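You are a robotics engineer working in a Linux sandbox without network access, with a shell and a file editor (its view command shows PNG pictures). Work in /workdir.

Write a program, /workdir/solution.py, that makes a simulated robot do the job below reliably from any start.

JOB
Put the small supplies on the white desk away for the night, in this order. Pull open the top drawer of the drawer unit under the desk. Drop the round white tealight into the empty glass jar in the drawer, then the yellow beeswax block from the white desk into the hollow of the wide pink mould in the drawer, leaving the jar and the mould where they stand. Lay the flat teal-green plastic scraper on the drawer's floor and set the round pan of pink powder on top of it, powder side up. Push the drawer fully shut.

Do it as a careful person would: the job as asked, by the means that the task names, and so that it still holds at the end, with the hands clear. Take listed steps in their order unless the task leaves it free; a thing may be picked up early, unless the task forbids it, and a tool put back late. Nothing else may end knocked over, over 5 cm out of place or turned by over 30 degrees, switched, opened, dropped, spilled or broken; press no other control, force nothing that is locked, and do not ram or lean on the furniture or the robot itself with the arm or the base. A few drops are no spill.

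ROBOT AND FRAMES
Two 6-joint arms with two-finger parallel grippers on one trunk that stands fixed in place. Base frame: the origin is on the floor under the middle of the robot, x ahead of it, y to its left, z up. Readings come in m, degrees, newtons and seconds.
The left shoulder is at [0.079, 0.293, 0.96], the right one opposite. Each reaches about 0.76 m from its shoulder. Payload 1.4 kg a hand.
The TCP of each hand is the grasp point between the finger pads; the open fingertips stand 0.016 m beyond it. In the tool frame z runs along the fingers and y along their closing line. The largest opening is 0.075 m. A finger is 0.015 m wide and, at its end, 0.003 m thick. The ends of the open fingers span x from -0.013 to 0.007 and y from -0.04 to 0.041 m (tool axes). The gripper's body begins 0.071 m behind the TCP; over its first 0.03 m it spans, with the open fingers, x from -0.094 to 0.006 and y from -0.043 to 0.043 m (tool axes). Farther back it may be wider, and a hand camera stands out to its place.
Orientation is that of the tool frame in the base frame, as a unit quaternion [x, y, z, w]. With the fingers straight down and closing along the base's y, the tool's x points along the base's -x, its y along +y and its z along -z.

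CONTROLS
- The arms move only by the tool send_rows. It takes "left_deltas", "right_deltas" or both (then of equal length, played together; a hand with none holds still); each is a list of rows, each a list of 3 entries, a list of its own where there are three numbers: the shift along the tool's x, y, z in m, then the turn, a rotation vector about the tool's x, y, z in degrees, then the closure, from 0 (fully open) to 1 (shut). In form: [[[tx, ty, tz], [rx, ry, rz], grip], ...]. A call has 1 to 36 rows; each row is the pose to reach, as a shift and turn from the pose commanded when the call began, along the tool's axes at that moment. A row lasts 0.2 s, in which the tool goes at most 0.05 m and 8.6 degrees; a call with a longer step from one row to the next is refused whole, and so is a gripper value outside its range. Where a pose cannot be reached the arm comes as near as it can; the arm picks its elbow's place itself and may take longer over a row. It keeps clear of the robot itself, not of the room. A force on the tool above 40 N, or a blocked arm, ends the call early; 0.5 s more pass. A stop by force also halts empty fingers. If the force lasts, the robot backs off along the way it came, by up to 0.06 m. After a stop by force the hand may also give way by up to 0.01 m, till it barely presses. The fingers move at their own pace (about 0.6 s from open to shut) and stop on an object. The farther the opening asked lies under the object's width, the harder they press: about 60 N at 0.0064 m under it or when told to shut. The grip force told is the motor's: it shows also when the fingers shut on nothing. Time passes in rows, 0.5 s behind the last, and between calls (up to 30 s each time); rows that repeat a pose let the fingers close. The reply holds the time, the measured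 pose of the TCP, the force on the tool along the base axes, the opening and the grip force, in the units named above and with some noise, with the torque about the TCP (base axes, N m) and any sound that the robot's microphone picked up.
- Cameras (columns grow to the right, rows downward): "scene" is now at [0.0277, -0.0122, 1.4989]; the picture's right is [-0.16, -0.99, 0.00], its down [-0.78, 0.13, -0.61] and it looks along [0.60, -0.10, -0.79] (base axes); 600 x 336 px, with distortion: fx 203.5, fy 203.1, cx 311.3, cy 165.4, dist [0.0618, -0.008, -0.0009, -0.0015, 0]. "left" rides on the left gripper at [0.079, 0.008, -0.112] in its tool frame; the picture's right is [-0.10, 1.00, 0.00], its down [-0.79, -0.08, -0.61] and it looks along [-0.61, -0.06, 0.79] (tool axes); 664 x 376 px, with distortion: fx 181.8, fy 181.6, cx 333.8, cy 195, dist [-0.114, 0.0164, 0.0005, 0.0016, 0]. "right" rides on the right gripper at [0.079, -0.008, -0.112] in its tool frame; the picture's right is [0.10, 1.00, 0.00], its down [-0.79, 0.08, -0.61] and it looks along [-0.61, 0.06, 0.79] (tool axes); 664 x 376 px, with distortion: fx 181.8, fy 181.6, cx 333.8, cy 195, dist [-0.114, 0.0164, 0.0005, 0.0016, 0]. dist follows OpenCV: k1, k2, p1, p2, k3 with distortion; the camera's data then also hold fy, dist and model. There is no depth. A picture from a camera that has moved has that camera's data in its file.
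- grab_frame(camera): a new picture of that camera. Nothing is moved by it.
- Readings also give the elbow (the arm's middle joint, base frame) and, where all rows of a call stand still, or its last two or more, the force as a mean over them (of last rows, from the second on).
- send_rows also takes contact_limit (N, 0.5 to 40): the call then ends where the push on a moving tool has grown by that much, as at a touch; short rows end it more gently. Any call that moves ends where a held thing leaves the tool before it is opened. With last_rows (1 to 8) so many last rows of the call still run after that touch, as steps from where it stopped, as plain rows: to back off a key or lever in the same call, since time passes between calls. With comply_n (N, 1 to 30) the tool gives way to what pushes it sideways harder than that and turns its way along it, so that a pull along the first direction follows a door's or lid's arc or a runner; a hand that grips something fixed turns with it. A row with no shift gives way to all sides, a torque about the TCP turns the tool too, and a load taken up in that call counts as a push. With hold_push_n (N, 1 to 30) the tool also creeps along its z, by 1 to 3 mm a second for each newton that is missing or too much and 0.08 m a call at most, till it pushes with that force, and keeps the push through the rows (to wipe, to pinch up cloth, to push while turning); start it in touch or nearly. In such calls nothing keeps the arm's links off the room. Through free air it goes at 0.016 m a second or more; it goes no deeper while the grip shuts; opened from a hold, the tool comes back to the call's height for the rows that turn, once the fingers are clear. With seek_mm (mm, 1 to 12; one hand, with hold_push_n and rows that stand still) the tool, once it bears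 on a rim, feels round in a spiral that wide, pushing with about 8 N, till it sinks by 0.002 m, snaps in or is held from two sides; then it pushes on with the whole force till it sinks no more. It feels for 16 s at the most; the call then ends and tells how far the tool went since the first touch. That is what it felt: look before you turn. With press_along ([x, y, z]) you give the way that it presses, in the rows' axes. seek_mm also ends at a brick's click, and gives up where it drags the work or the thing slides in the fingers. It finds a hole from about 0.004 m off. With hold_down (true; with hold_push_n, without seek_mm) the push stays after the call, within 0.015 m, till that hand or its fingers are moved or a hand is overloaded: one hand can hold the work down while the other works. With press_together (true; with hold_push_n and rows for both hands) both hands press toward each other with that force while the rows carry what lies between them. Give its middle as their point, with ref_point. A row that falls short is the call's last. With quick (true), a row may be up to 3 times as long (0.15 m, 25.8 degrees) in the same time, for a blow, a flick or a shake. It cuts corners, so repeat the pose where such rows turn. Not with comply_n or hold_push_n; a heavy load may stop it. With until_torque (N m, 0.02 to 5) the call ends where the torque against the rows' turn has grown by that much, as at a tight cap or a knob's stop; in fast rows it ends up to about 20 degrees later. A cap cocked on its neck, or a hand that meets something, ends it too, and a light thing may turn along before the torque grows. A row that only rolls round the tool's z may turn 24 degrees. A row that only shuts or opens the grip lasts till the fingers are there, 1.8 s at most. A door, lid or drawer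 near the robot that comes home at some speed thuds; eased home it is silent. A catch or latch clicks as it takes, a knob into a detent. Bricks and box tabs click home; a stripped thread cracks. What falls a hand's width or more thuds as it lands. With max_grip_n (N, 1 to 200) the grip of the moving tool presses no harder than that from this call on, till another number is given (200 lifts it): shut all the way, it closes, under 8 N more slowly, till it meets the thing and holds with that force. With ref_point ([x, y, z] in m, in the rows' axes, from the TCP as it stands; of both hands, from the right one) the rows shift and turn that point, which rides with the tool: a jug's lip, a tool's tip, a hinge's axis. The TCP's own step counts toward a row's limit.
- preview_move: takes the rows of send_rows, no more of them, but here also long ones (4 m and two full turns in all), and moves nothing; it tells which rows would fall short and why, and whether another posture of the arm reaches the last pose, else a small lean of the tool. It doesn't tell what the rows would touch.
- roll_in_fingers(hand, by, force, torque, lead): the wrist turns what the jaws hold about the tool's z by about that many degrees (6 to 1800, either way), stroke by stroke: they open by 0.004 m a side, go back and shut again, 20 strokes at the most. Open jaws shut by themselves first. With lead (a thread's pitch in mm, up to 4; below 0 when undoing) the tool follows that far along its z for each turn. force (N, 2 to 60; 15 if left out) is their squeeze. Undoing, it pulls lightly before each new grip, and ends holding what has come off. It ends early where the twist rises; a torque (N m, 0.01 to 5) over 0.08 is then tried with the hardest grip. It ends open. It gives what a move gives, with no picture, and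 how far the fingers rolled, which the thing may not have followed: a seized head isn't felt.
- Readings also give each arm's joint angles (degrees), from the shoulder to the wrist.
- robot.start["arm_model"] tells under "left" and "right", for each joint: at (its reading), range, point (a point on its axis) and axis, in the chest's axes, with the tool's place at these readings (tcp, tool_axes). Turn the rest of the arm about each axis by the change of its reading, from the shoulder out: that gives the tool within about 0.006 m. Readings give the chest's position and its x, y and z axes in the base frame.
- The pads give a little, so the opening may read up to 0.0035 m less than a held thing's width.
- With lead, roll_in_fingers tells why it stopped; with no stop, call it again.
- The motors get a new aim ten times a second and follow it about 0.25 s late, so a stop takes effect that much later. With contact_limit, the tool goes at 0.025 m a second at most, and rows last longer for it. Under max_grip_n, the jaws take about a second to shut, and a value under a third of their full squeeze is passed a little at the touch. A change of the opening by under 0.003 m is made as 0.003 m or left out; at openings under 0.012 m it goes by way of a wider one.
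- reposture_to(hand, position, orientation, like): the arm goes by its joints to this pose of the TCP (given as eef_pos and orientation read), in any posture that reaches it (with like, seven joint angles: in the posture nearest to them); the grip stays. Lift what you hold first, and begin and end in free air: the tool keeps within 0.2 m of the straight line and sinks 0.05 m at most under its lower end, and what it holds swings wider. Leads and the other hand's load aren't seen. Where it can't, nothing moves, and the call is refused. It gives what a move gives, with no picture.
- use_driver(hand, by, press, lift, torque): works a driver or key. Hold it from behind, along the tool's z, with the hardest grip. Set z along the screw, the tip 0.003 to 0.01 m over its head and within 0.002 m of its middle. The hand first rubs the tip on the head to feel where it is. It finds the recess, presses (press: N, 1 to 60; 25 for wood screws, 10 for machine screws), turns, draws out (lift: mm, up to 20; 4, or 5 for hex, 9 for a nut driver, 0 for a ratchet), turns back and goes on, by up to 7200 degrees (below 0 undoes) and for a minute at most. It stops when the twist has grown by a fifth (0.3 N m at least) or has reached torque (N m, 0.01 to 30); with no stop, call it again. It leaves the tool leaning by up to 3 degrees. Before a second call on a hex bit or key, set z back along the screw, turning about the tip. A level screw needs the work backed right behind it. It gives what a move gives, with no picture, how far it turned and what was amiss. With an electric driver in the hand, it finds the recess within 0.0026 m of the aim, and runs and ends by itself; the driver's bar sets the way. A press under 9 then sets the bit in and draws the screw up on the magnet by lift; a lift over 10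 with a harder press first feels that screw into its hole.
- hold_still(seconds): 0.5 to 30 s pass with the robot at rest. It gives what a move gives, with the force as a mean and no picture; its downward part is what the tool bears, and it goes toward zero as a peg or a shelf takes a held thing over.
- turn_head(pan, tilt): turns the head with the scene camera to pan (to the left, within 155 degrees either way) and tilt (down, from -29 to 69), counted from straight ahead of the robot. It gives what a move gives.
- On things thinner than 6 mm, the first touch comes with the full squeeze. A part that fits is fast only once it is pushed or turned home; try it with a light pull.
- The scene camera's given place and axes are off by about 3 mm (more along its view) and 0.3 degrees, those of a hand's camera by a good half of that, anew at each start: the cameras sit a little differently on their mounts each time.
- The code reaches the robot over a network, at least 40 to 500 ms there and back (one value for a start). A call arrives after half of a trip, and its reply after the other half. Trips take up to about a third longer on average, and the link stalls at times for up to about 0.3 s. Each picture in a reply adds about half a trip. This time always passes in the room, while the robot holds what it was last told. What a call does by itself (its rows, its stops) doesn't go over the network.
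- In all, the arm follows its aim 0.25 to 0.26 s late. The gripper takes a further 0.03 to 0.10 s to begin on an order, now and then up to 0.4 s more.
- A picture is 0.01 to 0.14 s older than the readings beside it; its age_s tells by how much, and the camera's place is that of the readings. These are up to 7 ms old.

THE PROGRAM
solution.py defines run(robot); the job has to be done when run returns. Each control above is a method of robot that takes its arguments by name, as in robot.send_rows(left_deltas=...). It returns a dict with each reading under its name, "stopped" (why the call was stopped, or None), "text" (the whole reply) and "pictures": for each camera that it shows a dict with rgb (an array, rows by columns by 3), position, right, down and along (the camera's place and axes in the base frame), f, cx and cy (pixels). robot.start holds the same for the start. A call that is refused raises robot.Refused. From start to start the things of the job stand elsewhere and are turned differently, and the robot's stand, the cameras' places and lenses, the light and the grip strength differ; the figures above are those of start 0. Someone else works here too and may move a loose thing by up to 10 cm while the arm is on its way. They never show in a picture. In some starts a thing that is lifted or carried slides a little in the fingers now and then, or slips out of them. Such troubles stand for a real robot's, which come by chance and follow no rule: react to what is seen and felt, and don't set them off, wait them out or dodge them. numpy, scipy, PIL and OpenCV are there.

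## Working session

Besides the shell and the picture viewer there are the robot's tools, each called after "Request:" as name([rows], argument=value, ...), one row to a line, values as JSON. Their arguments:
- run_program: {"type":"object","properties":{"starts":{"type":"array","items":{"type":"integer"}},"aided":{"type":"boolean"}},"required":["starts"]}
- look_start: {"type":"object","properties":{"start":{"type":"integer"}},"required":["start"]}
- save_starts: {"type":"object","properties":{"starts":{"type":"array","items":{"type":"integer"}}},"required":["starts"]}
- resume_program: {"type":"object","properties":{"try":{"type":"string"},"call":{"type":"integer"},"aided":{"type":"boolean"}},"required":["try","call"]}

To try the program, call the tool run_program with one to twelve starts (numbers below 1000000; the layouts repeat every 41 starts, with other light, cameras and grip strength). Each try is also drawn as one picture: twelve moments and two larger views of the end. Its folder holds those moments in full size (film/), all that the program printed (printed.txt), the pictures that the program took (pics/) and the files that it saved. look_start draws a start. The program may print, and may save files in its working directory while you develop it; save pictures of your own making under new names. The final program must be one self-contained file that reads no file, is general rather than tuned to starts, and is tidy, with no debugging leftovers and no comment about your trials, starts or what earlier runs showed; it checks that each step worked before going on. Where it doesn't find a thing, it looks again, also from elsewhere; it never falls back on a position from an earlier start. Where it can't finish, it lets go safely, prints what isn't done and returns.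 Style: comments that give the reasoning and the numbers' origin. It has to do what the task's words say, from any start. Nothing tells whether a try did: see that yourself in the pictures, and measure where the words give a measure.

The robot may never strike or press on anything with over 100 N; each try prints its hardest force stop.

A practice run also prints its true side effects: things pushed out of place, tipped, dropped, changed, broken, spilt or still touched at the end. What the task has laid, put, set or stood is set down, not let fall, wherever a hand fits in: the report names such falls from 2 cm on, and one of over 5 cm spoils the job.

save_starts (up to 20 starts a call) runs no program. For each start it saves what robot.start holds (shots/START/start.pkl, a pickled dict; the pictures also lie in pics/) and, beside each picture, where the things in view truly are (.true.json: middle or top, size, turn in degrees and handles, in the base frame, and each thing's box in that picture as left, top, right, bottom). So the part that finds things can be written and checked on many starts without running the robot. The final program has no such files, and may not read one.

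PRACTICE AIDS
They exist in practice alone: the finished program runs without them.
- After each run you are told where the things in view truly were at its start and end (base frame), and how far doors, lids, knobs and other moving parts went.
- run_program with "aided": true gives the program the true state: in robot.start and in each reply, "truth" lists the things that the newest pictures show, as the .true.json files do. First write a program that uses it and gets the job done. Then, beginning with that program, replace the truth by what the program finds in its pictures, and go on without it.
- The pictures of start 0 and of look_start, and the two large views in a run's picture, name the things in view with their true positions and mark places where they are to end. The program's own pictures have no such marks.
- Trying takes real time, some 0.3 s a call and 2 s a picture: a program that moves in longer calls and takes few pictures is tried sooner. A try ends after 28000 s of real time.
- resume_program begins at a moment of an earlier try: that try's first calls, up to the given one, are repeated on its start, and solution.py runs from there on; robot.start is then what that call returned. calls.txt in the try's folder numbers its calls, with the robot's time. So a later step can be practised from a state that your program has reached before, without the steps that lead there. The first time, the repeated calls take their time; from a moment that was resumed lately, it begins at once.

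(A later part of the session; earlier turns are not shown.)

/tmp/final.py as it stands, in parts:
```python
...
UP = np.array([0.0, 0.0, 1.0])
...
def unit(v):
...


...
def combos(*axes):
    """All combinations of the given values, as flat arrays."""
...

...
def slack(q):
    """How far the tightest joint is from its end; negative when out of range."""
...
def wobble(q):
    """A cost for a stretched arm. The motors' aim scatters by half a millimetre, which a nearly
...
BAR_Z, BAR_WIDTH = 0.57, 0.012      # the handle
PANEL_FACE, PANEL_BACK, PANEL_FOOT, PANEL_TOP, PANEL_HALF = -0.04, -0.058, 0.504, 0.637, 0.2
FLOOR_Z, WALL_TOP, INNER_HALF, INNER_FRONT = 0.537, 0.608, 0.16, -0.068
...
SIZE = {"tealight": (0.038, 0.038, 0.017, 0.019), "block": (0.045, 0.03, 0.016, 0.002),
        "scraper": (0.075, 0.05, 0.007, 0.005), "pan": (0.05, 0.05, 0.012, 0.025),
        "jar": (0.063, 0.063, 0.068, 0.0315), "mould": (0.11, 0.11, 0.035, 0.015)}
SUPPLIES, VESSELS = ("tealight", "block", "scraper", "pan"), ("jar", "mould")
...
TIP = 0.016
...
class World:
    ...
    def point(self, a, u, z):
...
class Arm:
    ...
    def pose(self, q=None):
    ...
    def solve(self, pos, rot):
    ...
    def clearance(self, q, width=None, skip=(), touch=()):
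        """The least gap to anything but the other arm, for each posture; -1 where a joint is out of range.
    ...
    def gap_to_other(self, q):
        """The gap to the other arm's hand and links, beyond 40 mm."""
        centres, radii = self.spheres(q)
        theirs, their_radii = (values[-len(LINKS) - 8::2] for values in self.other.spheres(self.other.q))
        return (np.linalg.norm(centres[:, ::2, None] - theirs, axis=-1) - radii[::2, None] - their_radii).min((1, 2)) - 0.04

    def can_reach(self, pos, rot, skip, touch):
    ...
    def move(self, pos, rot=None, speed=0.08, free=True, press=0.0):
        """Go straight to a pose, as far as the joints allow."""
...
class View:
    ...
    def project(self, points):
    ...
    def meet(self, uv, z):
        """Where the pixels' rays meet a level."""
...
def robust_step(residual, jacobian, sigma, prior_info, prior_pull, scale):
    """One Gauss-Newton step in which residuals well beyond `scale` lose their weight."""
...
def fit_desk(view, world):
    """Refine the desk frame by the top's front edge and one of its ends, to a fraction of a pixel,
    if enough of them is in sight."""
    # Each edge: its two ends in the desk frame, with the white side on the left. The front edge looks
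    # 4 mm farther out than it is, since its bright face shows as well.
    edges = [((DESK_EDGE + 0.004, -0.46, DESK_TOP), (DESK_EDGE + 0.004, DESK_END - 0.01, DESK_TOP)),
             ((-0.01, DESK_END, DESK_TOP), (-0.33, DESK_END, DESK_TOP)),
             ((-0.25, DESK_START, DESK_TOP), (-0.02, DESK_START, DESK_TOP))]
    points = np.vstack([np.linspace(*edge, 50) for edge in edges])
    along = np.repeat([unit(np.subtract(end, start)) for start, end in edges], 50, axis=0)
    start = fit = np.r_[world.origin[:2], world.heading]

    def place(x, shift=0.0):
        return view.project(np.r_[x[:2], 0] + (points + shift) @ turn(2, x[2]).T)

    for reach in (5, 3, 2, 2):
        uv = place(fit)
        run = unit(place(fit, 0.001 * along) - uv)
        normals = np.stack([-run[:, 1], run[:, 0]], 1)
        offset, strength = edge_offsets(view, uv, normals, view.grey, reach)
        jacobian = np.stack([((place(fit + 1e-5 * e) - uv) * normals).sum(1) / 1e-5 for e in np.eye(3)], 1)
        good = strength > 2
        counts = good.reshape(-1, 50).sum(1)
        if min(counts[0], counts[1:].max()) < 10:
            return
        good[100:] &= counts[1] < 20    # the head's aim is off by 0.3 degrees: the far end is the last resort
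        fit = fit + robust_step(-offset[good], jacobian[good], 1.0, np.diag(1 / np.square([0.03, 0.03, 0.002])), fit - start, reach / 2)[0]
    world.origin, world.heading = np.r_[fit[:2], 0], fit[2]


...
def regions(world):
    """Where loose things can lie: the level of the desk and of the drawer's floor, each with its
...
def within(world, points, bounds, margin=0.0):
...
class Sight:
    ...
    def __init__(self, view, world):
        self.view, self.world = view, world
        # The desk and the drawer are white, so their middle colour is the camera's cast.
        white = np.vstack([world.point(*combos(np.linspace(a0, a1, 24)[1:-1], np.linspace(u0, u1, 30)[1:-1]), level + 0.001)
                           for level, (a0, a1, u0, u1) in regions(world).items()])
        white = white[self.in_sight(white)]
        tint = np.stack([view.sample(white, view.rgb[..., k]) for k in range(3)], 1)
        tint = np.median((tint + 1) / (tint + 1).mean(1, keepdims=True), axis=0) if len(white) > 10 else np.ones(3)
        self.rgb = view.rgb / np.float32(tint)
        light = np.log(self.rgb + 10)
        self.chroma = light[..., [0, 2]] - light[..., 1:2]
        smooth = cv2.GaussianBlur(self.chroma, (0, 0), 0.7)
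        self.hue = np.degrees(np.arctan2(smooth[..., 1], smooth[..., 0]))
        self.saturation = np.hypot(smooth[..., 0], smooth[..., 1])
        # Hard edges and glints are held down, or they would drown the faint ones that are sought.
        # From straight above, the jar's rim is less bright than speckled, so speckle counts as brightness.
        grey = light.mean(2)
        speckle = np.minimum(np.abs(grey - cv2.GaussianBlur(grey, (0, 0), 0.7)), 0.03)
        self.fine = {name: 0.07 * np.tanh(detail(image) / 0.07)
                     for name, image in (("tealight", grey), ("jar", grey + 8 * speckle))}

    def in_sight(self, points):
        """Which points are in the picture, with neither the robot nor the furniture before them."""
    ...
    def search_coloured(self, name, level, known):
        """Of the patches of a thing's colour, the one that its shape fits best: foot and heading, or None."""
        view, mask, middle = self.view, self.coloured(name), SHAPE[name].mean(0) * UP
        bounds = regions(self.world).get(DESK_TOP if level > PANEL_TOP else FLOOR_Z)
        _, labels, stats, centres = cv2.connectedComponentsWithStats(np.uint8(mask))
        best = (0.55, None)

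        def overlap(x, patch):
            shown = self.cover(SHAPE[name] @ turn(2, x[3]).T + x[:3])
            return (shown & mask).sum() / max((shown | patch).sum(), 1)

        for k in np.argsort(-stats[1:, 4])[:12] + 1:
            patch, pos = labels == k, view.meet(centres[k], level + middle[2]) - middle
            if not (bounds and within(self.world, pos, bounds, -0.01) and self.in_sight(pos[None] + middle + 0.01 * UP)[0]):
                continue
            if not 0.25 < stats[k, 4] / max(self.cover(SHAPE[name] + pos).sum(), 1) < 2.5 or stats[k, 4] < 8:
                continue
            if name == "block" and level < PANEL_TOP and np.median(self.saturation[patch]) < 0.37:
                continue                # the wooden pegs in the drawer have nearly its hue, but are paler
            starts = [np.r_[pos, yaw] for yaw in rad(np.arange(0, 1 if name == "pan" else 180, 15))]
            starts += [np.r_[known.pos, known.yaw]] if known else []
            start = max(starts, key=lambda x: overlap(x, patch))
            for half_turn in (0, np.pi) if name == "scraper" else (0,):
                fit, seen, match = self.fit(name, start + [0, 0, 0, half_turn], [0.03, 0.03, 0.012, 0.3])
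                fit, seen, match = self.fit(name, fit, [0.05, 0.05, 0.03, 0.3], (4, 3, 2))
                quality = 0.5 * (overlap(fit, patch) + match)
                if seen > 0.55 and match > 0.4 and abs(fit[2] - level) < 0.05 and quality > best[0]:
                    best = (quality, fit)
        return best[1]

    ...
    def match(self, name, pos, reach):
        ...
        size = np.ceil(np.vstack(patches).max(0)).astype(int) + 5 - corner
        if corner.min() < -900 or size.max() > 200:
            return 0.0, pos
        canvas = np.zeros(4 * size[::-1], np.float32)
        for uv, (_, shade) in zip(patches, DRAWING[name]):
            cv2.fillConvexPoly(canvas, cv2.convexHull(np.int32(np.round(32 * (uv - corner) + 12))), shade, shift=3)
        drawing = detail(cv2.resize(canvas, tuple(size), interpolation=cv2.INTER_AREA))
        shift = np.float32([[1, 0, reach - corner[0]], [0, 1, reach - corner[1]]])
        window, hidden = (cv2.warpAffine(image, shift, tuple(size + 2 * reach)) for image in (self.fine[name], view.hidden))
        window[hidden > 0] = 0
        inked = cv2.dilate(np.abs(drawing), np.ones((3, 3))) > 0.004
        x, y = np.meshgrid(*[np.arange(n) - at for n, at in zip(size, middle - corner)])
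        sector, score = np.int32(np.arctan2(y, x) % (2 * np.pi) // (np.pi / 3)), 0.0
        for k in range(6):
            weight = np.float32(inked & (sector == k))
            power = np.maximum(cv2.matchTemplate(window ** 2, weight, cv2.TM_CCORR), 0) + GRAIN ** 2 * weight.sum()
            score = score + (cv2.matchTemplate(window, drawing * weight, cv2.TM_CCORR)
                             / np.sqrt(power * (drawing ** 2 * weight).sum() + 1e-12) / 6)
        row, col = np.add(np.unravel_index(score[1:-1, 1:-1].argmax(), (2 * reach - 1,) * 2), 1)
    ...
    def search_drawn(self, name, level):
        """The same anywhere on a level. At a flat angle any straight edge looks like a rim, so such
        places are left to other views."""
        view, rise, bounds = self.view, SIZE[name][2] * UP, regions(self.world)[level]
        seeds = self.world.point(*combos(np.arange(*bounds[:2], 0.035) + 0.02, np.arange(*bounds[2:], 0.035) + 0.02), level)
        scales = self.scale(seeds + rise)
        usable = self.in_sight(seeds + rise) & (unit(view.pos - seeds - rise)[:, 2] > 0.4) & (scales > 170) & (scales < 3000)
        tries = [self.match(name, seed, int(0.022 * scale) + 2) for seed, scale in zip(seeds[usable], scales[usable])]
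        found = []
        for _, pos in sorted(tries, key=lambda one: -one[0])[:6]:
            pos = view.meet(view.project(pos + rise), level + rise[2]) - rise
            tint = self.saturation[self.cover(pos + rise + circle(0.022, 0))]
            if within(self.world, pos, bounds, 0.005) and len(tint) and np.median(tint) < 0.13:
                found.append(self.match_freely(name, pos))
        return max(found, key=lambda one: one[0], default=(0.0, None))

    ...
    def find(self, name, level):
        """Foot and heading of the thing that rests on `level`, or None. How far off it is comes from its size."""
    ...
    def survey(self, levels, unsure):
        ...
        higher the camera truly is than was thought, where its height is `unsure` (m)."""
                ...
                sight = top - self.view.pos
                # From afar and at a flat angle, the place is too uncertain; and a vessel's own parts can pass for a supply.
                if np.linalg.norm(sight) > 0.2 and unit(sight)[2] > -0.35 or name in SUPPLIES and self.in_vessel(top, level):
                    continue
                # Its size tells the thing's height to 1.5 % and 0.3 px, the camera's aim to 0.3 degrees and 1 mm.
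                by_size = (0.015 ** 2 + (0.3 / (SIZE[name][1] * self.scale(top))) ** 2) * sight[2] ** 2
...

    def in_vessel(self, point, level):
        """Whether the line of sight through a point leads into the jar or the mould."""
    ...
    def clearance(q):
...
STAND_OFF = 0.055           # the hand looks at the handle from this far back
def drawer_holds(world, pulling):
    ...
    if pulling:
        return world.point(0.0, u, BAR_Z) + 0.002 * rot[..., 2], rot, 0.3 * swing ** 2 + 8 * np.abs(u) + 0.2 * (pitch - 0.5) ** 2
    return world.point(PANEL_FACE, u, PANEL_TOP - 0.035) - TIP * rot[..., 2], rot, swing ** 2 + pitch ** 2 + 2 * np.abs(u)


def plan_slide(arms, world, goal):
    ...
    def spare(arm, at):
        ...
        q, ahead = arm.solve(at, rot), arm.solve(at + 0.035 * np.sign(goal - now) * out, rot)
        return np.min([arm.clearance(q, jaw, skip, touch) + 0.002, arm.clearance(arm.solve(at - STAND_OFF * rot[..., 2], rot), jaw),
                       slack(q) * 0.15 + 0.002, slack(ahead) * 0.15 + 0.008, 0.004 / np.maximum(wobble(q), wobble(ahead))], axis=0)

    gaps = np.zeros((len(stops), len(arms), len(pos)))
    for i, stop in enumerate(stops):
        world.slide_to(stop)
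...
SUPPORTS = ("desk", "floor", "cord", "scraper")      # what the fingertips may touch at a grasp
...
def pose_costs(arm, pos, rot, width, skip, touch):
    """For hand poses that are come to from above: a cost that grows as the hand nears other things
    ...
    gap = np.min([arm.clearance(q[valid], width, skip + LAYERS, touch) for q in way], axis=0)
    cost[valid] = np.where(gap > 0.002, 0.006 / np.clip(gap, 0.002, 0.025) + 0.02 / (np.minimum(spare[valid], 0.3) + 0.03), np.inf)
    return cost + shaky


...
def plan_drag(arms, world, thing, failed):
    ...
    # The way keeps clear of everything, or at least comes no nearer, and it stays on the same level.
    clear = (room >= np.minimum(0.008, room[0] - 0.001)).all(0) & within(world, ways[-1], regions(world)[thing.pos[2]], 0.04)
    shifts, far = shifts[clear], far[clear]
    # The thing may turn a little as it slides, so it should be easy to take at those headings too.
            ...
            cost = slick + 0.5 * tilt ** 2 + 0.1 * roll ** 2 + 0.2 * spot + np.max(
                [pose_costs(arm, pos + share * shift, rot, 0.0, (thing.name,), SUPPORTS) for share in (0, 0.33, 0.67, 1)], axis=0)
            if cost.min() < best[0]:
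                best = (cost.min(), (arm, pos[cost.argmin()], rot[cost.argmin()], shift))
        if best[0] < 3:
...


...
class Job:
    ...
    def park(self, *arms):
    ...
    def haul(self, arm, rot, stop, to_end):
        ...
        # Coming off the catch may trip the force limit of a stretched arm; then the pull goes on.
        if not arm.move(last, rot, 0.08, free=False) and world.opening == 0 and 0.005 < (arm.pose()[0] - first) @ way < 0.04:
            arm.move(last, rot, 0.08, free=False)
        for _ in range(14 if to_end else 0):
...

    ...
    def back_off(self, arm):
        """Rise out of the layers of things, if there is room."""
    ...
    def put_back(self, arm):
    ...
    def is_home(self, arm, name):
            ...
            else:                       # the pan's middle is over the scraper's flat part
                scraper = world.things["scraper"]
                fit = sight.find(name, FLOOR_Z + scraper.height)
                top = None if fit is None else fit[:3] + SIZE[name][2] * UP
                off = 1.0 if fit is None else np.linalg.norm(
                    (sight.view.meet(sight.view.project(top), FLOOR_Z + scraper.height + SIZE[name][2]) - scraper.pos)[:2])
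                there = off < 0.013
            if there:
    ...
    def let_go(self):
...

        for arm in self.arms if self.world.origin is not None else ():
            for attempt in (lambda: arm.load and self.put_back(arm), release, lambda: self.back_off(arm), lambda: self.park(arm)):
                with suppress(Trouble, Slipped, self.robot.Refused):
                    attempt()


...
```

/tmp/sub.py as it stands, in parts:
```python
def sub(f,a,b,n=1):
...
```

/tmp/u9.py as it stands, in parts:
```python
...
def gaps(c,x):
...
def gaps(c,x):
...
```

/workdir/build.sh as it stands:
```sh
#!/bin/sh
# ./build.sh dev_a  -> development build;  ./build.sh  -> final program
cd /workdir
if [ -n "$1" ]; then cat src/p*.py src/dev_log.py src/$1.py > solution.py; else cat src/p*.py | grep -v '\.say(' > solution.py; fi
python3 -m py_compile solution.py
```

```bash
cd /workdir && cat /tmp/sub.py && cp -r src /tmp/bak10 && cat src/p*.py | grep -v '\.say(' > /tmp/before.py && cat > /tmp/wrap.py <<'EOF'
exec(open('/tmp/sub.py').read())
sub('p3', """        return (np.linalg.norm(centres[:, ::2, None] - theirs, axis=-1) - radii[::2, None] - their_radii).min((1, 2)) - 0.04
""", """        gaps = np.linalg.norm(centres[:, ::2, None] - theirs, axis=-1) - radii[::2, None] - their_radii
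        return gaps.min((1, 2)) - 0.04
""")
sub('p4', """        fit = fit + robust_step(-offset[good], jacobian[good], 1.0, np.diag(1 / np.square([0.03, 0.03, 0.002])), fit - start, reach / 2)[0]
""", """        fit = fit + robust_step(-offset[good], jacobian[good], 1.0, np.diag(1 / np.square([0.03, 0.03, 0.002])),
                                fit - start, reach / 2)[0]
""")
sub('p5', """        white = np.vstack([world.point(*combos(np.linspace(a0, a1, 24)[1:-1], np.linspace(u0, u1, 30)[1:-1]), level + 0.001)
                           for level, (a0, a1, u0, u1) in regions(world).items()])
""", """        white = np.vstack([world.point(*combos(np.linspace(a0, a1, 24)[1:-1], np.linspace(u0, u1, 30)[1:-1]), z + 0.001)
                           for z, (a0, a1, u0, u1) in regions(world).items()])
""")
sub('p5', """            if not (bounds and within(self.world, pos, bounds, -0.01) and self.in_sight(pos[None] + middle + 0.01 * UP)[0]):
""", """            if not (bounds and within(self.world, pos, bounds, -0.01)
                    and self.in_sight(pos[None] + middle + 0.01 * UP)[0]):
""")
sub('p5', """        window, hidden = (cv2.warpAffine(image, shift, tuple(size + 2 * reach)) for image in (self.fine[name], view.hidden))
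""", """        window, hidden = (cv2.warpAffine(image, shift, tuple(size + 2 * reach))
                          for image in (self.fine[name], view.hidden))
""")
sub('p5', """        seeds = self.world.point(*combos(np.arange(*bounds[:2], 0.035) + 0.02, np.arange(*bounds[2:], 0.035) + 0.02), level)
""", """        a, u = combos(np.arange(*bounds[:2], 0.035) + 0.02, np.arange(*bounds[2:], 0.035) + 0.02)
        seeds = self.world.point(a, u, level)
""")
sub('p5', """        usable = self.in_sight(seeds + rise) & (unit(view.pos - seeds - rise)[:, 2] > 0.4) & (scales > 170) & (scales < 3000)
""", """        steep = unit(view.pos - seeds - rise)[:, 2] > 0.4
        usable = self.in_sight(seeds + rise) & steep & (scales > 170) & (scales < 3000)
""")
sub('p5', """                # From afar and at a flat angle, the place is too uncertain; and a vessel's own parts can pass for a supply.
                if np.linalg.norm(sight) > 0.2 and unit(sight)[2] > -0.35 or name in SUPPLIES and self.in_vessel(top, level):
                    continue
""", """                if np.linalg.norm(sight) > 0.2 and unit(sight)[2] > -0.35:
                    continue            # from afar and at a flat angle, the place is too uncertain
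                if name in SUPPLIES and self.in_vessel(top, level):
                    continue            # a vessel's own parts can pass for a supply
""")
sub('p6', """        return world.point(0.0, u, BAR_Z) + 0.002 * rot[..., 2], rot, 0.3 * swing ** 2 + 8 * np.abs(u) + 0.2 * (pitch - 0.5) ** 2
    return world.point(PANEL_FACE, u, PANEL_TOP - 0.035) - TIP * rot[..., 2], rot, swing ** 2 + pitch ** 2 + 2 * np.abs(u)
""", """        cost = 0.3 * swing ** 2 + 8 * np.abs(u) + 0.2 * (pitch - 0.5) ** 2
        return world.point(0.0, u, BAR_Z) + 0.002 * rot[..., 2], rot, cost
    cost = swing ** 2 + pitch ** 2 + 2 * np.abs(u)
    return world.point(PANEL_FACE, u, PANEL_TOP - 0.035) - TIP * rot[..., 2], rot, cost
""")
sub('p6', """        return np.min([arm.clearance(q, jaw, skip, touch) + 0.002, arm.clearance(arm.solve(at - STAND_OFF * rot[..., 2], rot), jaw),
                       slack(q) * 0.15 + 0.002, slack(ahead) * 0.15 + 0.008, 0.004 / np.maximum(wobble(q), wobble(ahead))], axis=0)
""", """        return np.min([arm.clearance(q, jaw, skip, touch) + 0.002,
                       arm.clearance(arm.solve(at - STAND_OFF * rot[..., 2], rot), jaw),
                       slack(q) * 0.15 + 0.002, slack(ahead) * 0.15 + 0.008,
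                       0.004 / np.maximum(wobble(q), wobble(ahead))], axis=0)
""")
sub('p7', """    cost[valid] = np.where(gap > 0.002, 0.006 / np.clip(gap, 0.002, 0.025) + 0.02 / (np.minimum(spare[valid], 0.3) + 0.03), np.inf)
""", """    tight = 0.006 / np.clip(gap, 0.002, 0.025) + 0.02 / (np.minimum(spare[valid], 0.3) + 0.03)
    cost[valid] = np.where(gap > 0.002, tight, np.inf)
""")
sub('p7', """    clear = (room >= np.minimum(0.008, room[0] - 0.001)).all(0) & within(world, ways[-1], regions(world)[thing.pos[2]], 0.04)
""", """    clear = ((room >= np.minimum(0.008, room[0] - 0.001)).all(0)
             & within(world, ways[-1], regions(world)[thing.pos[2]], 0.04))
""")
sub('p7', """                [pose_costs(arm, pos + share * shift, rot, 0.0, (thing.name,), SUPPORTS) for share in (0, 0.33, 0.67, 1)], axis=0)
""", """                [pose_costs(arm, pos + share * shift, rot, 0.0, (thing.name,), SUPPORTS)
                 for share in (0, 0.33, 0.67, 1)], axis=0)
""")
sub('p8', """        if not arm.move(last, rot, 0.08, free=False) and world.opening == 0 and 0.005 < (arm.pose()[0] - first) @ way < 0.04:
""", """        halted = not arm.move(last, rot, 0.08, free=False)
        if halted and world.opening == 0 and 0.005 < (arm.pose()[0] - first) @ way < 0.04:
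""")
sub('p8', """                scraper = world.things["scraper"]
                fit = sight.find(name, FLOOR_Z + scraper.height)
                top = None if fit is None else fit[:3] + SIZE[name][2] * UP
                off = 1.0 if fit is None else np.linalg.norm(
                    (sight.view.meet(sight.view.project(top), FLOOR_Z + scraper.height + SIZE[name][2]) - scraper.pos)[:2])
""", """                scraper, view, height = world.things["scraper"], sight.view, SIZE[name][2]
                level = FLOOR_Z + scraper.height
                fit = sight.find(name, level)
                off = 1.0 if fit is None else np.linalg.norm(
                    (view.meet(view.project(fit[:3] + height * UP), level + height) - scraper.pos)[:2])
""")
sub('p8', """            for attempt in (lambda: arm.load and self.put_back(arm), release, lambda: self.back_off(arm), lambda: self.park(arm)):
""", """            for attempt in (lambda: arm.load and self.put_back(arm), release,
                            lambda: self.back_off(arm), lambda: self.park(arm)):
""")
EOF
python3 /tmp/wrap.py && ./build.sh && cp solution.py /tmp/final.py && python3 /tmp/lint.py; awk 'length > 122 {print FILENAME": "FNR": "length}' solution.py; diff /tmp/before.py solution.py | grep -c '^[<>]'; grep -n 'say(\|open(\|pickle\|truth\|print(' solution.py
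```

```text
def sub(f,a,b,n=1):
    f='/workdir/src/'+f
    import glob
    f=glob.glob(f+'*')[0]
    s=open(f).read();assert s.count(a)>=1,(f,a);assert n!=1 or s.count(a)==1,(f,a,s.count(a));open(f,'w').write(s.replace(a,b))
once: ['like', 'contact_limit', 'cval', 'mode', 'borderMode', 'truncate', 'returnPoints', 'interpolation', 'default', 'its']
2044 lines; longest 122 0
64
1992:        print("The tealight cannot be made out in the jar, but it is neither on the desk nor beside the jar.")
2042:            print("Stopped because %s. Not done: %s." % (trouble, "; ".join(text for text, _ in steps[index:])))
```

```bash
cd /workdir && grep -n -i 'start\b\|starts\|trial\|tries\|earlier\|practice\|run[s ]' solution.py | grep '#\|"""' ; echo ---; sed -n 1,25p solution.py
```

```text
36:# Link lengths are those of robot.start["arm_model"], brought to its zero posture. Joints are
149:# every start. The desk frame has its origin on the floor under the shut top handle, with `a`
435:        """Rows count from the robot's own last command, which is not told. At the start, and after a
719:    """Most straight edges in the room run along the desk's three axes. How they lie in a hand's
787:    # The room's level edges run two ways, at right angles: this gives the heading but for quarter turns.
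977:        """Fit a thing's outline to the edges of its colour. `start` is x, y, z and heading, and
1300:        # The command has to run some 35 mm ahead of the drawer.
1773:        # In a pull the readings run some 8 mm ahead of the hand.
---
"""Put the small supplies on the white desk away in its top drawer.

The head finds the desk, which fixes where the furniture is. A hand pulls the drawer open by its bar.
Each supply is then found by its colour or its outline, looked at again from close by, taken, and
brought to its place, which is also looked at from close by; a further look checks that it is there.
Last, the fingertips push the drawer shut until its catch clicks.

The arms are soft and their readings are off by degrees, so every hand picture also corrects these.
Their reach is short: a thing that no one grasp can take home is first moved, or drawn, to a better
place on the desk. Lengths are in m and angles in radians, unless a name or a comment says otherwise.
"""
from contextlib import suppress

import cv2
import numpy as np
from scipy.ndimage import gaussian_filter, gaussian_filter1d, map_coordinates
from scipy.spatial.transform import Rotation

UP = np.array([0.0, 0.0, 1.0])
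rad = np.radians


class Trouble(Exception):
    """A step that cannot be finished; the text says why."""
```

Request:
run_program(starts=[40,905113,871246,218734,634902,350817,777001,91563,482390,569928], aided=false)

```text
start 40: the program ran to its end; ended at 616 s after 328 calls; force stops 0; side effects: none; picture: runs/032_start40/film.png
truly, at the start (base frame, m): top drawer unit drawer middle [0.84, 0.161, 0.554], slid to 0.0 (shut 0.0, open 0.535); tealight middle [0.535, 0.176, 0.758], turned -73.0 degrees; yellow beeswax block middle [0.682, 0.1, 0.758], turned -107.0 degrees; green plastic wax scraper middle [0.725, 0.241, 0.753], turned 101.0 degrees; pan of pink mica middle [0.569, 0.383, 0.756], turned 167.0 degrees
truly, at the end (base frame, m): top drawer unit drawer middle [0.84, 0.161, 0.554], slid to -0.0 (shut 0.0, open 0.535); small weighing cup middle [-0.148, 0.665, 0.773], turned -45.0 degrees; tub of wax pellets middle [-0.269, 0.622, 0.785], turned 15.0 degrees
truly, parts that move: top drawer unit drawer slides from 0 (shut) to 535 (open) mm: 0 at the start, 0 to 535 on the way, -0 at the end; middle drawer unit drawer slides from 0 (shut) to 535 (open) mm: 0 at the start, 0 to 0 on the way, 0 at the end; back wick peg jaw turns from 0 (shut) to 14 (open) degrees: -0 at the start, -0 to -0 on the way, -0 at the end; middle wick peg jaw turns from 0 (shut) to 14 (open) degrees: -0 at the start, -0 to -0 on the way, -0 at the end; front wick peg jaw turns from 0 (shut) to 14 (open) degrees: -0 at the start, -0 to -0 on the way, -0 at the end; dial turns from 0 (shut) to 355 (open) degrees: 0 at the start, 0 to 0 on the way, 0 at the end; wick case lid turns from 0 (shut) to 125 (open) degrees: -0 at the start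, -0 to -0 on the way, -0 at the end; fan rotor turns from 0 (shut) to 360 (open) degrees: 0 at the start, 0 to 0 on the way, 0 at the end

start 905113: the program ran to its end; ended at 487 s after 238 calls; force stops 0; side effects: none; picture: runs/032_start905113/film.png
truly, at the start (base frame, m): top drawer unit drawer middle [0.48, 0.508, 0.554], slid to 0.0 (shut 0.0, open 0.535); tealight middle [0.215, 0.266, 0.758], turned -155.0 degrees; yellow beeswax block middle [0.467, 0.373, 0.758], turned -161.0 degrees; green plastic wax scraper middle [0.337, 0.476, 0.753], turned 148.0 degrees; pan of pink mica middle [0.211, 0.445, 0.756], turned -171.0 degrees; fan button middle [0.059, 0.704, 0.779], slid to -0.0 (shut 0.0, open 0.002); blue hand fan middle [0.053, 0.725, 0.768], turned 16.0 degrees; warming plate cord middle [0.34, 0.599, 0.757]; fan rotor middle [0.039, 0.773, 0.768], turned to 0.0 degrees (shut 0.0, open 360.0); warming plate middle [-0.163, 0.688, 0.804], turned 2.0 degrees; wick case lid middle [0.305, 0.868, 0.785], turned to -0.0 degrees (shut 0.0, open 125.0); dial middle [0.49, 0.7, 0.798], turned to 0.0 degrees (shut 0.0, open 355.0); red glue tape roller middle [0.48, 0.46, 0.758], turned 0.0 degrees; cream wick case middle [0.307, 0.865, 0.765], turned -13.0 degrees; wax chunk middle [0.127, 0.933, 0.797], turned 63.0 degrees; kitchen timer middle [0.49, 0.7, 0.767], turned 0.0 degrees
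truly, at the end (base frame, m): top drawer unit drawer middle [0.48, 0.508, 0.554], slid to 0.0 (shut 0.0, open 0.535); tealight middle [0.534, 0.501, 0.553], turned 100.0 degrees; spare candle jar middle [0.53, 0.502, 0.571], turned -25.0 degrees; yellow beeswax block middle [0.381, 0.558, 0.56], turned 150.0 degrees; flat pink lotus mould middle [0.382, 0.557, 0.555], turned 100.0 degrees; green plastic wax scraper middle [0.393, 0.707, 0.541], turned 166.0 degrees; pan of pink mica middle [0.398, 0.708, 0.55], turned -141.0 degrees; blue hand fan middle [0.053, 0.725, 0.768], turned 16.0 degrees; warming plate middle [-0.163, 0.688, 0.804], turned 2.0 degrees; warming plate cord middle [0.34, 0.599, 0.757]
truly, parts that move: top drawer unit drawer slides from 0 (shut) to 535 (open) mm: 0 at the start, 0 to 535 on the way, 0 at the end; fan button slides from 0 (shut) to 2 (open) mm: -0 at the start, -0 to -0 on the way, -0 at the end; fan rotor turns from 0 (shut) to 360 (open) degrees: 0 at the start, 0 to 0 on the way, 0 at the end; wick case lid turns from 0 (shut) to 125 (open) degrees: -0 at the start, -0 to -0 on the way, -0 at the end; dial turns from 0 (shut) to 355 (open) degrees: 0 at the start, 0 to 0 on the way, 0 at the end; middle drawer unit drawer slides from 0 (shut) to 535 (open) mm: 0 at the start, 0 to 0 on the way, 0 at the end; back wick peg jaw turns from 0 (shut) to 14 (open) degrees: -0 at the start, -0 to -0 on the way, -0 at the end; middle wick peg jaw turns from 0 (shut) to 14 (open) degrees: -0 at the start, -0 to -0 on the way, -0 at the end

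start 871246: the program ran to its end; ended at 345 s after 147 calls; force stops 0; side effects: none; picture: runs/032_start871246/film.png
truly, at the start (base frame, m): top drawer unit drawer middle [0.48, 0.508, 0.554], slid to 0.0 (shut 0.0, open 0.535); tealight middle [0.244, 0.272, 0.758], turned 107.0 degrees; yellow beeswax block middle [0.451, 0.38, 0.758], turned 95.0 degrees; green plastic wax scraper middle [0.213, 0.455, 0.753], turned 60.0 degrees; pan of pink mica middle [0.207, 0.366, 0.756], turned 92.0 degrees; red glue tape roller middle [0.469, 0.46, 0.758], turned 0.0 degrees; warming plate cord middle [0.34, 0.599, 0.757]
truly, at the end (base frame, m): top drawer unit drawer middle [0.48, -0.027, 0.554], slid to 0.535 (shut 0.0, open 0.535); tealight middle [0.571, -0.028, 0.553], turned 170.0 degrees; spare candle jar middle [0.57, -0.032, 0.571], turned -179.0 degrees; yellow beeswax block middle [0.465, 0.152, 0.56], turned -15.0 degrees; flat pink lotus mould middle [0.463, 0.153, 0.555], turned -174.0 degrees; green plastic wax scraper middle [0.143, 0.452, 0.753], turned 45.0 degrees; top drawer unit drawer inside top [0.48, 0.038, 0.537], turned 0.0 degrees; pan of pink mica middle [0.207, 0.366, 0.756], turned 92.0 degrees; fan button middle [0.059, 0.704, 0.779], slid to -0.0 (shut 0.0, open 0.002); blue hand fan middle [0.053, 0.725, 0.768], turned 16.0 degrees; fan rotor middle [0.039, 0.773, 0.768], turned to 0.0 degrees (shut 0.0, open 360.0); warming plate middle [-0.163, 0.688, 0.804], turned 2.0 degrees; warming plate cord middle [0.34, 0.599, 0.757]
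truly, parts that move: top drawer unit drawer slides from 0 (shut) to 535 (open) mm: 0 at the start, 0 to 535 on the way, 535 at the end; fan rotor turns from 0 (shut) to 360 (open) degrees: 0 at the start, 0 to 0 on the way, 0 at the end; middle drawer unit drawer slides from 0 (shut) to 535 (open) mm: 0 at the start, 0 to 0 on the way, 0 at the end; back wick peg jaw turns from 0 (shut) to 14 (open) degrees: -0 at the start, -0 to -0 on the way, -0 at the end; middle wick peg jaw turns from 0 (shut) to 14 (open) degrees: -0 at the start, -0 to -0 on the way, -0 at the end; front wick peg jaw turns from 0 (shut) to 14 (open) degrees: -0 at the start, -0 to -0 on the way, -0 at the end; dial turns from 0 (shut) to 355 (open) degrees: 0 at the start, 0 to 0 on the way, 0 at the end; wick case lid turns from 0 (shut) to 125 (open) degrees: -0 at the start, -0 to -0 on the way, -0 at the end
Stopped because the scraper is out of reach. Not done: lay the scraper in the drawer; set the pan on the scraper; push the drawer shut.

start 218734: the program ran to its end; ended at 665 s after 360 calls; force stops 0; side effects: none; picture: runs/032_start218734/film.png
truly, at the start (base frame, m): top drawer unit drawer middle [0.84, 0.162, 0.554], slid to 0.0 (shut 0.0, open 0.535); tealight middle [0.535, 0.176, 0.758], turned -73.0 degrees; yellow beeswax block middle [0.682, 0.101, 0.758], turned -107.0 degrees; green plastic wax scraper middle [0.725, 0.241, 0.753], turned 101.0 degrees; pan of pink mica middle [0.569, 0.383, 0.756], turned 167.0 degrees
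truly, at the end (base frame, m): top drawer unit drawer middle [0.84, 0.162, 0.554], slid to 0.0 (shut 0.0, open 0.535); tealight middle [1.054, 0.189, 0.553], turned -135.0 degrees; spare candle jar middle [1.047, 0.189, 0.571], turned -14.0 degrees; yellow beeswax block middle [0.915, 0.263, 0.56], turned -166.0 degrees; flat pink lotus mould middle [0.92, 0.264, 0.555], turned -49.0 degrees; green plastic wax scraper middle [0.804, 0.167, 0.541], turned -136.0 degrees; pan of pink mica middle [0.805, 0.168, 0.55], turned 167.0 degrees; small weighing cup middle [-0.149, 0.665, 0.773], turned -45.0 degrees; tub of wax pellets middle [-0.269, 0.622, 0.785], turned 15.0 degrees
truly, parts that move: top drawer unit drawer slides from 0 (shut) to 535 (open) mm: 0 at the start, 0 to 535 on the way, 0 at the end; middle drawer unit drawer slides from 0 (shut) to 535 (open) mm: 0 at the start, 0 to 0 on the way, 0 at the end; back wick peg jaw turns from 0 (shut) to 14 (open) degrees: -0 at the start, -0 to -0 on the way, -0 at the end; middle wick peg jaw turns from 0 (shut) to 14 (open) degrees: -0 at the start, -0 to -0 on the way, -0 at the end; front wick peg jaw turns from 0 (shut) to 14 (open) degrees: -0 at the start, -0 to -0 on the way, -0 at the end; dial turns from 0 (shut) to 355 (open) degrees: 0 at the start, 0 to 0 on the way, 0 at the end; wick case lid turns from 0 (shut) to 125 (open) degrees: -0 at the start, -0 to -0 on the way, -0 at the end; fan rotor turns from 0 (shut) to 360 (open) degrees: 0 at the start, 0 to 0 on the way, 0 at the end

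start 634902: the program ran to its end; ended at 548 s after 280 calls; force stops 0; side effects: none; picture: runs/032_start634902/film.png
truly, at the start (base frame, m): top drawer unit drawer middle [0.84, 0.161, 0.554], slid to 0.0 (shut 0.0, open 0.535); tealight middle [0.528, 0.325, 0.758], turned -79.0 degrees; yellow beeswax block middle [0.693, 0.027, 0.758], turned 127.0 degrees; green plastic wax scraper middle [0.699, 0.315, 0.753], turned 84.0 degrees; pan of pink mica middle [0.494, 0.149, 0.756], turned -134.0 degrees
truly, at the end (base frame, m): top drawer unit drawer middle [0.84, 0.161, 0.554], slid to -0.0 (shut 0.0, open 0.535); small weighing cup middle [-0.148, 0.665, 0.773], turned -45.0 degrees; tub of wax pellets middle [-0.269, 0.622, 0.785], turned 15.0 degrees
truly, parts that move: top drawer unit drawer slides from 0 (shut) to 535 (open) mm: 0 at the start, 0 to 535 on the way, -0 at the end; middle drawer unit drawer slides from 0 (shut) to 535 (open) mm: 0 at the start, 0 to 0 on the way, 0 at the end; back wick peg jaw turns from 0 (shut) to 14 (open) degrees: -0 at the start, -0 to -0 on the way, -0 at the end; middle wick peg jaw turns from 0 (shut) to 14 (open) degrees: -0 at the start, -0 to -0 on the way, -0 at the end; front wick peg jaw turns from 0 (shut) to 14 (open) degrees: -0 at the start, -0 to -0 on the way, -0 at the end; fan rotor turns from 0 (shut) to 360 (open) degrees: 0 at the start, 0 to 0 on the way, 0 at the end; dial turns from 0 (shut) to 355 (open) degrees: 0 at the start, 0 to 0 on the way, 0 at the end; wick case lid turns from 0 (shut) to 125 (open) degrees: -0 at the start, -0 to -0 on the way, -0 at the end

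start 350817: the program ran to its end; ended at 599 s after 313 calls; force stops 0; side effects: none; picture: runs/032_start350817/film.png
truly, at the start (base frame, m): top drawer unit drawer middle [0.84, 0.232, 0.554], slid to 0.0 (shut 0.0, open 0.535); tealight middle [0.665, 0.037, 0.758], turned 52.0 degrees; yellow beeswax block middle [0.74, -0.007, 0.758], turned 137.0 degrees; green plastic wax scraper middle [0.766, 0.254, 0.753], turned -63.0 degrees; pan of pink mica middle [0.652, 0.247, 0.756], turned -41.0 degrees
truly, at the end (base frame, m): top drawer unit drawer middle [0.84, 0.232, 0.554], slid to -0.0 (shut 0.0, open 0.535); small weighing cup middle [-0.148, 0.735, 0.773], turned -45.0 degrees; tub of wax pellets middle [-0.269, 0.693, 0.785], turned 15.0 degrees
truly, parts that move: top drawer unit drawer slides from 0 (shut) to 535 (open) mm: 0 at the start, 0 to 535 on the way, -0 at the end; middle drawer unit drawer slides from 0 (shut) to 535 (open) mm: 0 at the start, 0 to 0 on the way, 0 at the end; back wick peg jaw turns from 0 (shut) to 14 (open) degrees: -0 at the start, -0 to -0 on the way, -0 at the end; middle wick peg jaw turns from 0 (shut) to 14 (open) degrees: -0 at the start, -0 to -0 on the way, -0 at the end; front wick peg jaw turns from 0 (shut) to 14 (open) degrees: -0 at the start, -0 to -0 on the way, -0 at the end; dial turns from 0 (shut) to 355 (open) degrees: 0 at the start, 0 to 0 on the way, 0 at the end; wick case lid turns from 0 (shut) to 125 (open) degrees: -0 at the start, -0 to -0 on the way, -0 at the end; fan button slides from 0 (shut) to 2 (open) mm: -0 at the start, -0 to -0 on the way, -0 at the end

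start 777001: the program ran to its end; ended at 429 s after 232 calls; force stops 0; side effects: none; picture: runs/032_start777001/film.png
truly, at the start (base frame, m): top drawer unit drawer middle [0.84, 0.232, 0.554], slid to 0.0 (shut 0.0, open 0.535); tealight middle [0.508, 0.247, 0.758], turned 117.0 degrees; yellow beeswax block middle [0.633, 0.086, 0.758], turned 57.0 degrees; green plastic wax scraper middle [0.666, 0.298, 0.753], turned -8.0 degrees; pan of pink mica middle [0.607, 0.398, 0.756], turned 94.0 degrees
truly, at the end (base frame, m): top drawer unit drawer middle [0.84, 0.232, 0.554], slid to -0.0 (shut 0.0, open 0.535)
truly, parts that move: top drawer unit drawer slides from 0 (shut) to 535 (open) mm: 0 at the start, 0 to 535 on the way, -0 at the end; middle drawer unit drawer slides from 0 (shut) to 535 (open) mm: 0 at the start, 0 to 0 on the way, 0 at the end; middle wick peg jaw turns from 0 (shut) to 14 (open) degrees: -0 at the start, -0 to -0 on the way, -0 at the end; back wick peg jaw turns from 0 (shut) to 14 (open) degrees: -0 at the start, -0 to -0 on the way, -0 at the end; front wick peg jaw turns from 0 (shut) to 14 (open) degrees: -0 at the start, -0 to -0 on the way, -0 at the end; dial turns from 0 (shut) to 355 (open) degrees: 0 at the start, 0 to 0 on the way, 0 at the end; wick case lid turns from 0 (shut) to 125 (open) degrees: -0 at the start, -0 to -0 on the way, -0 at the end; fan rotor turns from 0 (shut) to 360 (open) degrees: 0 at the start, 0 to 0 on the way, 0 at the end

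start 91563: the program ran to its end; ended at 432 s after 222 calls; force stops 0; side effects: none; picture: runs/032_start91563/film.png
truly, at the start (base frame, m): top drawer unit drawer middle [0.84, 0.232, 0.554], slid to 0.0 (shut 0.0, open 0.535); tealight middle [0.508, 0.247, 0.758], turned 117.0 degrees; yellow beeswax block middle [0.633, 0.086, 0.758], turned 57.0 degrees; green plastic wax scraper middle [0.666, 0.298, 0.753], turned -8.0 degrees; pan of pink mica middle [0.607, 0.398, 0.756], turned 94.0 degrees
truly, at the end (base frame, m): top drawer unit drawer middle [0.84, 0.232, 0.554], slid to -0.0 (shut 0.0, open 0.535); small weighing cup middle [-0.148, 0.735, 0.773], turned -45.0 degrees
truly, parts that move: top drawer unit drawer slides from 0 (shut) to 535 (open) mm: 0 at the start, 0 to 535 on the way, -0 at the end; middle drawer unit drawer slides from 0 (shut) to 535 (open) mm: 0 at the start, 0 to 0 on the way, 0 at the end; back wick peg jaw turns from 0 (shut) to 14 (open) degrees: -0 at the start, -0 to -0 on the way, -0 at the end; middle wick peg jaw turns from 0 (shut) to 14 (open) degrees: -0 at the start, -0 to -0 on the way, -0 at the end; front wick peg jaw turns from 0 (shut) to 14 (open) degrees: -0 at the start, -0 to -0 on the way, -0 at the end; dial turns from 0 (shut) to 355 (open) degrees: 0 at the start, 0 to 0 on the way, 0 at the end; wick case lid turns from 0 (shut) to 125 (open) degrees: -0 at the start, -0 to -0 on the way, -0 at the end; fan rotor turns from 0 (shut) to 360 (open) degrees: 0 at the start, 0 to 0 on the way, 0 at the end

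start 482390: the program ran to its end; ended at 341 s after 191 calls; force stops 0; side effects: none; picture: runs/032_start482390/film.png
truly, at the start (base frame, m): top drawer unit drawer middle [0.43, 0.508, 0.554], slid to 0.0 (shut 0.0, open 0.535); tealight middle [0.464, 0.447, 0.758], turned 6.0 degrees; yellow beeswax block middle [0.532, 0.257, 0.758], turned 33.0 degrees; green plastic wax scraper middle [0.386, 0.461, 0.753], turned -61.0 degrees; pan of pink mica middle [0.289, 0.419, 0.756], turned 180.0 degrees; warming plate cord middle [0.29, 0.599, 0.757]; red glue tape roller middle [0.587, 0.46, 0.758], turned 0.0 degrees; dial middle [0.44, 0.7, 0.798], turned to 0.0 degrees (shut 0.0, open 355.0); kitchen timer middle [0.44, 0.7, 0.767], turned 0.0 degrees; warming plate plug middle [0.608, 0.674, 0.807], turned 0.0 degrees
truly, at the end (base frame, m): top drawer unit drawer middle [0.43, 0.508, 0.554], slid to -0.0 (shut 0.0, open 0.535); tealight middle [0.387, 0.546, 0.553], turned -54.0 degrees; spare candle jar middle [0.388, 0.549, 0.571], turned 172.0 degrees; yellow beeswax block middle [0.418, 0.719, 0.56], turned -16.0 degrees; flat pink lotus mould middle [0.419, 0.723, 0.555], turned -6.0 degrees; green plastic wax scraper middle [0.483, 0.587, 0.541], turned -14.0 degrees; pan of pink mica middle [0.483, 0.587, 0.55], turned 104.0 degrees; fan button middle [0.009, 0.704, 0.779], slid to -0.0 (shut 0.0, open 0.002); blue hand fan middle [0.003, 0.725, 0.768], turned 16.0 degrees; warming plate cord middle [0.29, 0.599, 0.757]; warming plate middle [-0.213, 0.688, 0.804], turned 2.0 degrees
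truly, parts that move: top drawer unit drawer slides from 0 (shut) to 535 (open) mm: 0 at the start, 0 to 535 on the way, -0 at the end; dial turns from 0 (shut) to 355 (open) degrees: 0 at the start, 0 to 0 on the way, 0 at the end; fan rotor turns from 0 (shut) to 360 (open) degrees: 0 at the start, 0 to 0 on the way, 0 at the end; middle drawer unit drawer slides from 0 (shut) to 535 (open) mm: 0 at the start, 0 to 0 on the way, 0 at the end; fan button slides from 0 (shut) to 2 (open) mm: -0 at the start, -0 to -0 on the way, -0 at the end; back wick peg jaw turns from 0 (shut) to 14 (open) degrees: -0 at the start, -0 to -0 on the way, -0 at the end; middle wick peg jaw turns from 0 (shut) to 14 (open) degrees: -0 at the start, -0 to -0 on the way, -0 at the end; front wick peg jaw turns from 0 (shut) to 14 (open) degrees: -0 at the start, -0 to -0 on the way, -0 at the end

start 569928: the program ran to its end; ended at 439 s after 222 calls; force stops 0; side effects: none; picture: runs/032_start569928/film.png
truly, at the start (base frame, m): top drawer unit drawer middle [0.47, -0.558, 0.554], slid to 0.0 (shut 0.0, open 0.535); tealight middle [0.473, -0.433, 0.758], turned 171.0 degrees; yellow beeswax block middle [0.434, -0.337, 0.758], turned 150.0 degrees; green plastic wax scraper middle [0.404, -0.543, 0.753], turned 91.0 degrees; pan of pink mica middle [0.73, -0.329, 0.756], turned 45.0 degrees; red glue tape roller middle [0.355, -0.464, 0.758], turned 180.0 degrees; warming plate plug middle [0.292, -0.724, 0.807], turned -180.0 degrees
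truly, at the end (base frame, m): top drawer unit drawer middle [0.47, -0.558, 0.554], slid to -0.0 (shut 0.0, open 0.535); warming plate plug middle [0.292, -0.724, 0.807], turned -180.0 degrees; red glue tape roller middle [0.355, -0.464, 0.758], turned 180.0 degrees
truly, parts that move: top drawer unit drawer slides from 0 (shut) to 535 (open) mm: 0 at the start, 0 to 535 on the way, -0 at the end; middle drawer unit drawer slides from 0 (shut) to 535 (open) mm: 0 at the start, 0 to 0 on the way, 0 at the end; back wick peg jaw turns from 0 (shut) to 14 (open) degrees: -0 at the start, -0 to -0 on the way, -0 at the end; middle wick peg jaw turns from 0 (shut) to 14 (open) degrees: -0 at the start, -0 to -0 on the way, -0 at the end; front wick peg jaw turns from 0 (shut) to 14 (open) degrees: -0 at the start, -0 to -0 on the way, -0 at the end; dial turns from 0 (shut) to 355 (open) degrees: 0 at the start, 0 to 0 on the way, 0 at the end; wick case lid turns from 0 (shut) to 125 (open) degrees: -0 at the start, -0 to -0 on the way, -0 at the end
```

View /workdir/runs/032_start871246/film.png

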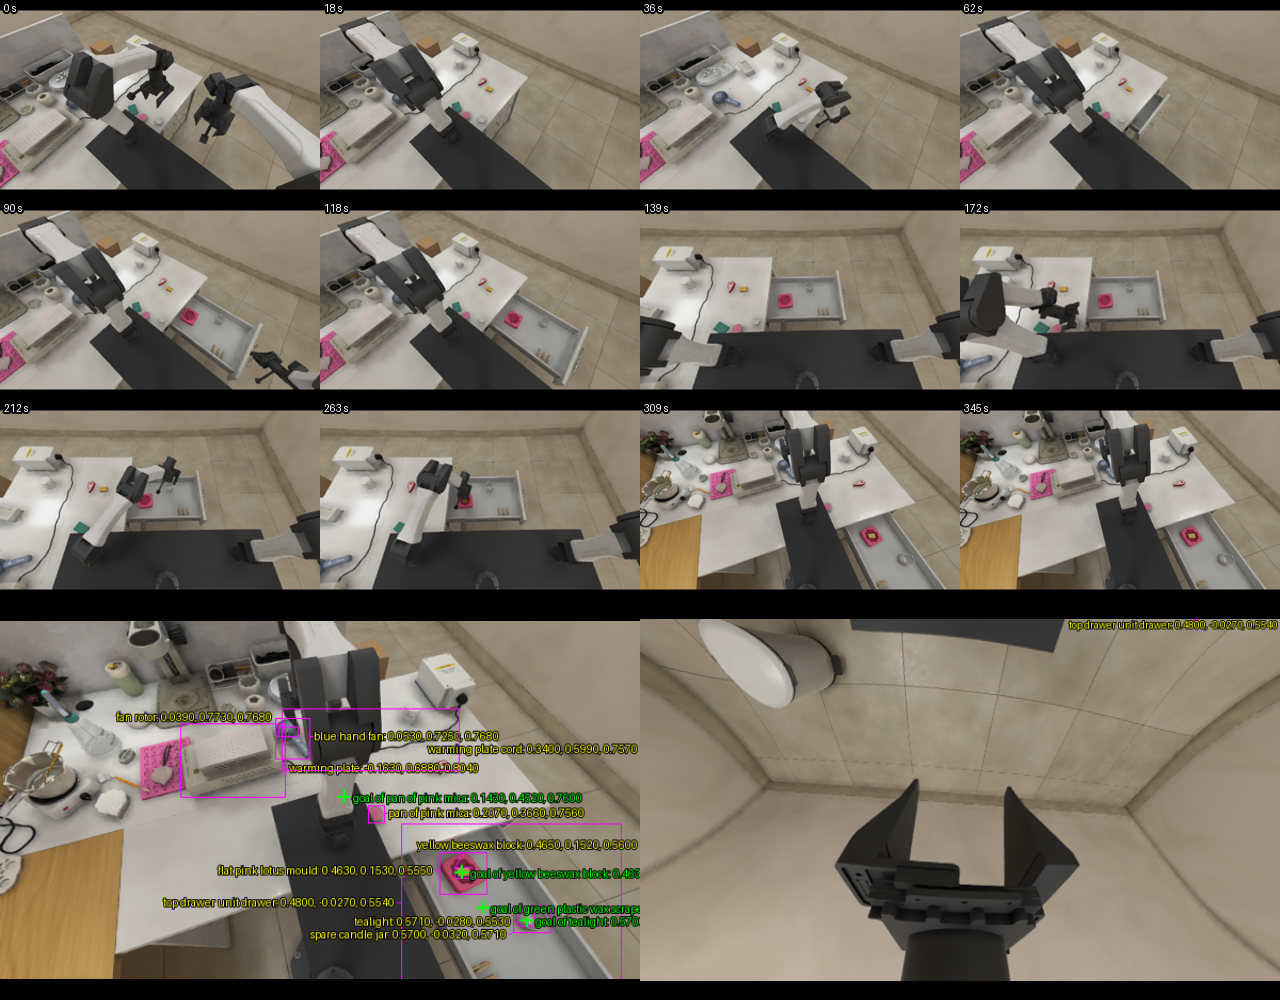

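```bash
cd /workdir/runs/032_start871246 && ls . pics film | head -120; tail -50 calls.txt | cut -c1-160; ls ../../dev
```

```text
.:
calls.txt
film
film.png
pics
printed.txt
solution.py

film:
00_0s.png
01_18s.png
02_36s.png
03_62s.png
04_90s.png
05_118s.png
06_139s.png
07_172s.png
08_212s.png
09_263s.png
10_309s.png
11_345s.png

pics:
000_left.json
000_left.png
000_right.json
000_right.png
000_scene.json
000_scene.png
008_scene.json
008_scene.png
010_scene.json
010_scene.png
012_scene.json
012_scene.png
014_left.json
014_left.png
016_right.json
016_right.png
022_left.json
022_left.png
039_right.json
039_right.png
062_scene.json
062_scene.png
067_left.json
067_left.png
073_right.json
073_right.png
081_left.json
081_left.png
084_left.json
084_left.png
094_left.json
094_left.png
097_left.json
097_left.png
111_left.json
111_left.png
116_left.json
116_left.png
119_left.json
119_left.png
127_left.json
127_left.png
131_left.json
131_left.png
134_left.json
134_left.png
143_left.json
143_left.png
148_left.json
148_left.png
151_left.json
151_left.png
154_left.json
154_left.png
160_left.json
160_left.png
163_scene.json
163_scene.png
167_left.json
167_left.png
171_scene.json
171_scene.png
175_left.json
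175_left.png
98 238.3 s send_rows
99 244.3 s send_rows
100 245.9 s hold_still
101 246.4 s grab_frame
102 250.1 s send_rows
103 251.5 s hold_still
104 252.0 s grab_frame
105 255.0 s send_rows
106 256.5 s hold_still
107 257.0 s grab_frame
108 260.0 s send_rows
109 261.8 s send_rows
110 263.3 s send_rows
111 264.8 s send_rows
112 267.2 s send_rows
113 268.9 s send_rows
114 270.4 s hold_still
115 270.9 s grab_frame
116 274.1 s send_rows
117 280.7 s send_rows
118 282.2 s hold_still
119 282.6 s grab_frame
120 285.4 s send_rows
121 286.8 s hold_still
122 287.3 s grab_frame
123 289.8 s send_rows
124 291.2 s hold_still
125 291.6 s grab_frame
126 294.4 s send_rows
127 295.9 s send_rows
128 298.2 s send_rows
129 299.6 s hold_still
130 300.0 s grab_frame
131 306.6 s send_rows
132 308.9 s turn_head
133 309.4 s grab_frame
134 311.4 s send_rows
135 315.1 s send_rows
136 316.6 s hold_still
137 317.0 s grab_frame
138 325.0 s send_rows
139 326.4 s turn_head
140 326.8 s grab_frame
141 328.7 s send_rows
142 332.5 s send_rows
143 334.0 s hold_still
144 334.4 s grab_frame
145 339.5 s send_rows
146 343.3 s send_rows
147 344.8 s send_rows
cache.py
cam.py
ex.py
ex1.py
ex2.py
ex3.py
ex4.py
fit0.py
judge.py
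kin.py
man.py
mos.py
shifts.py
sim.py
tr.py
```

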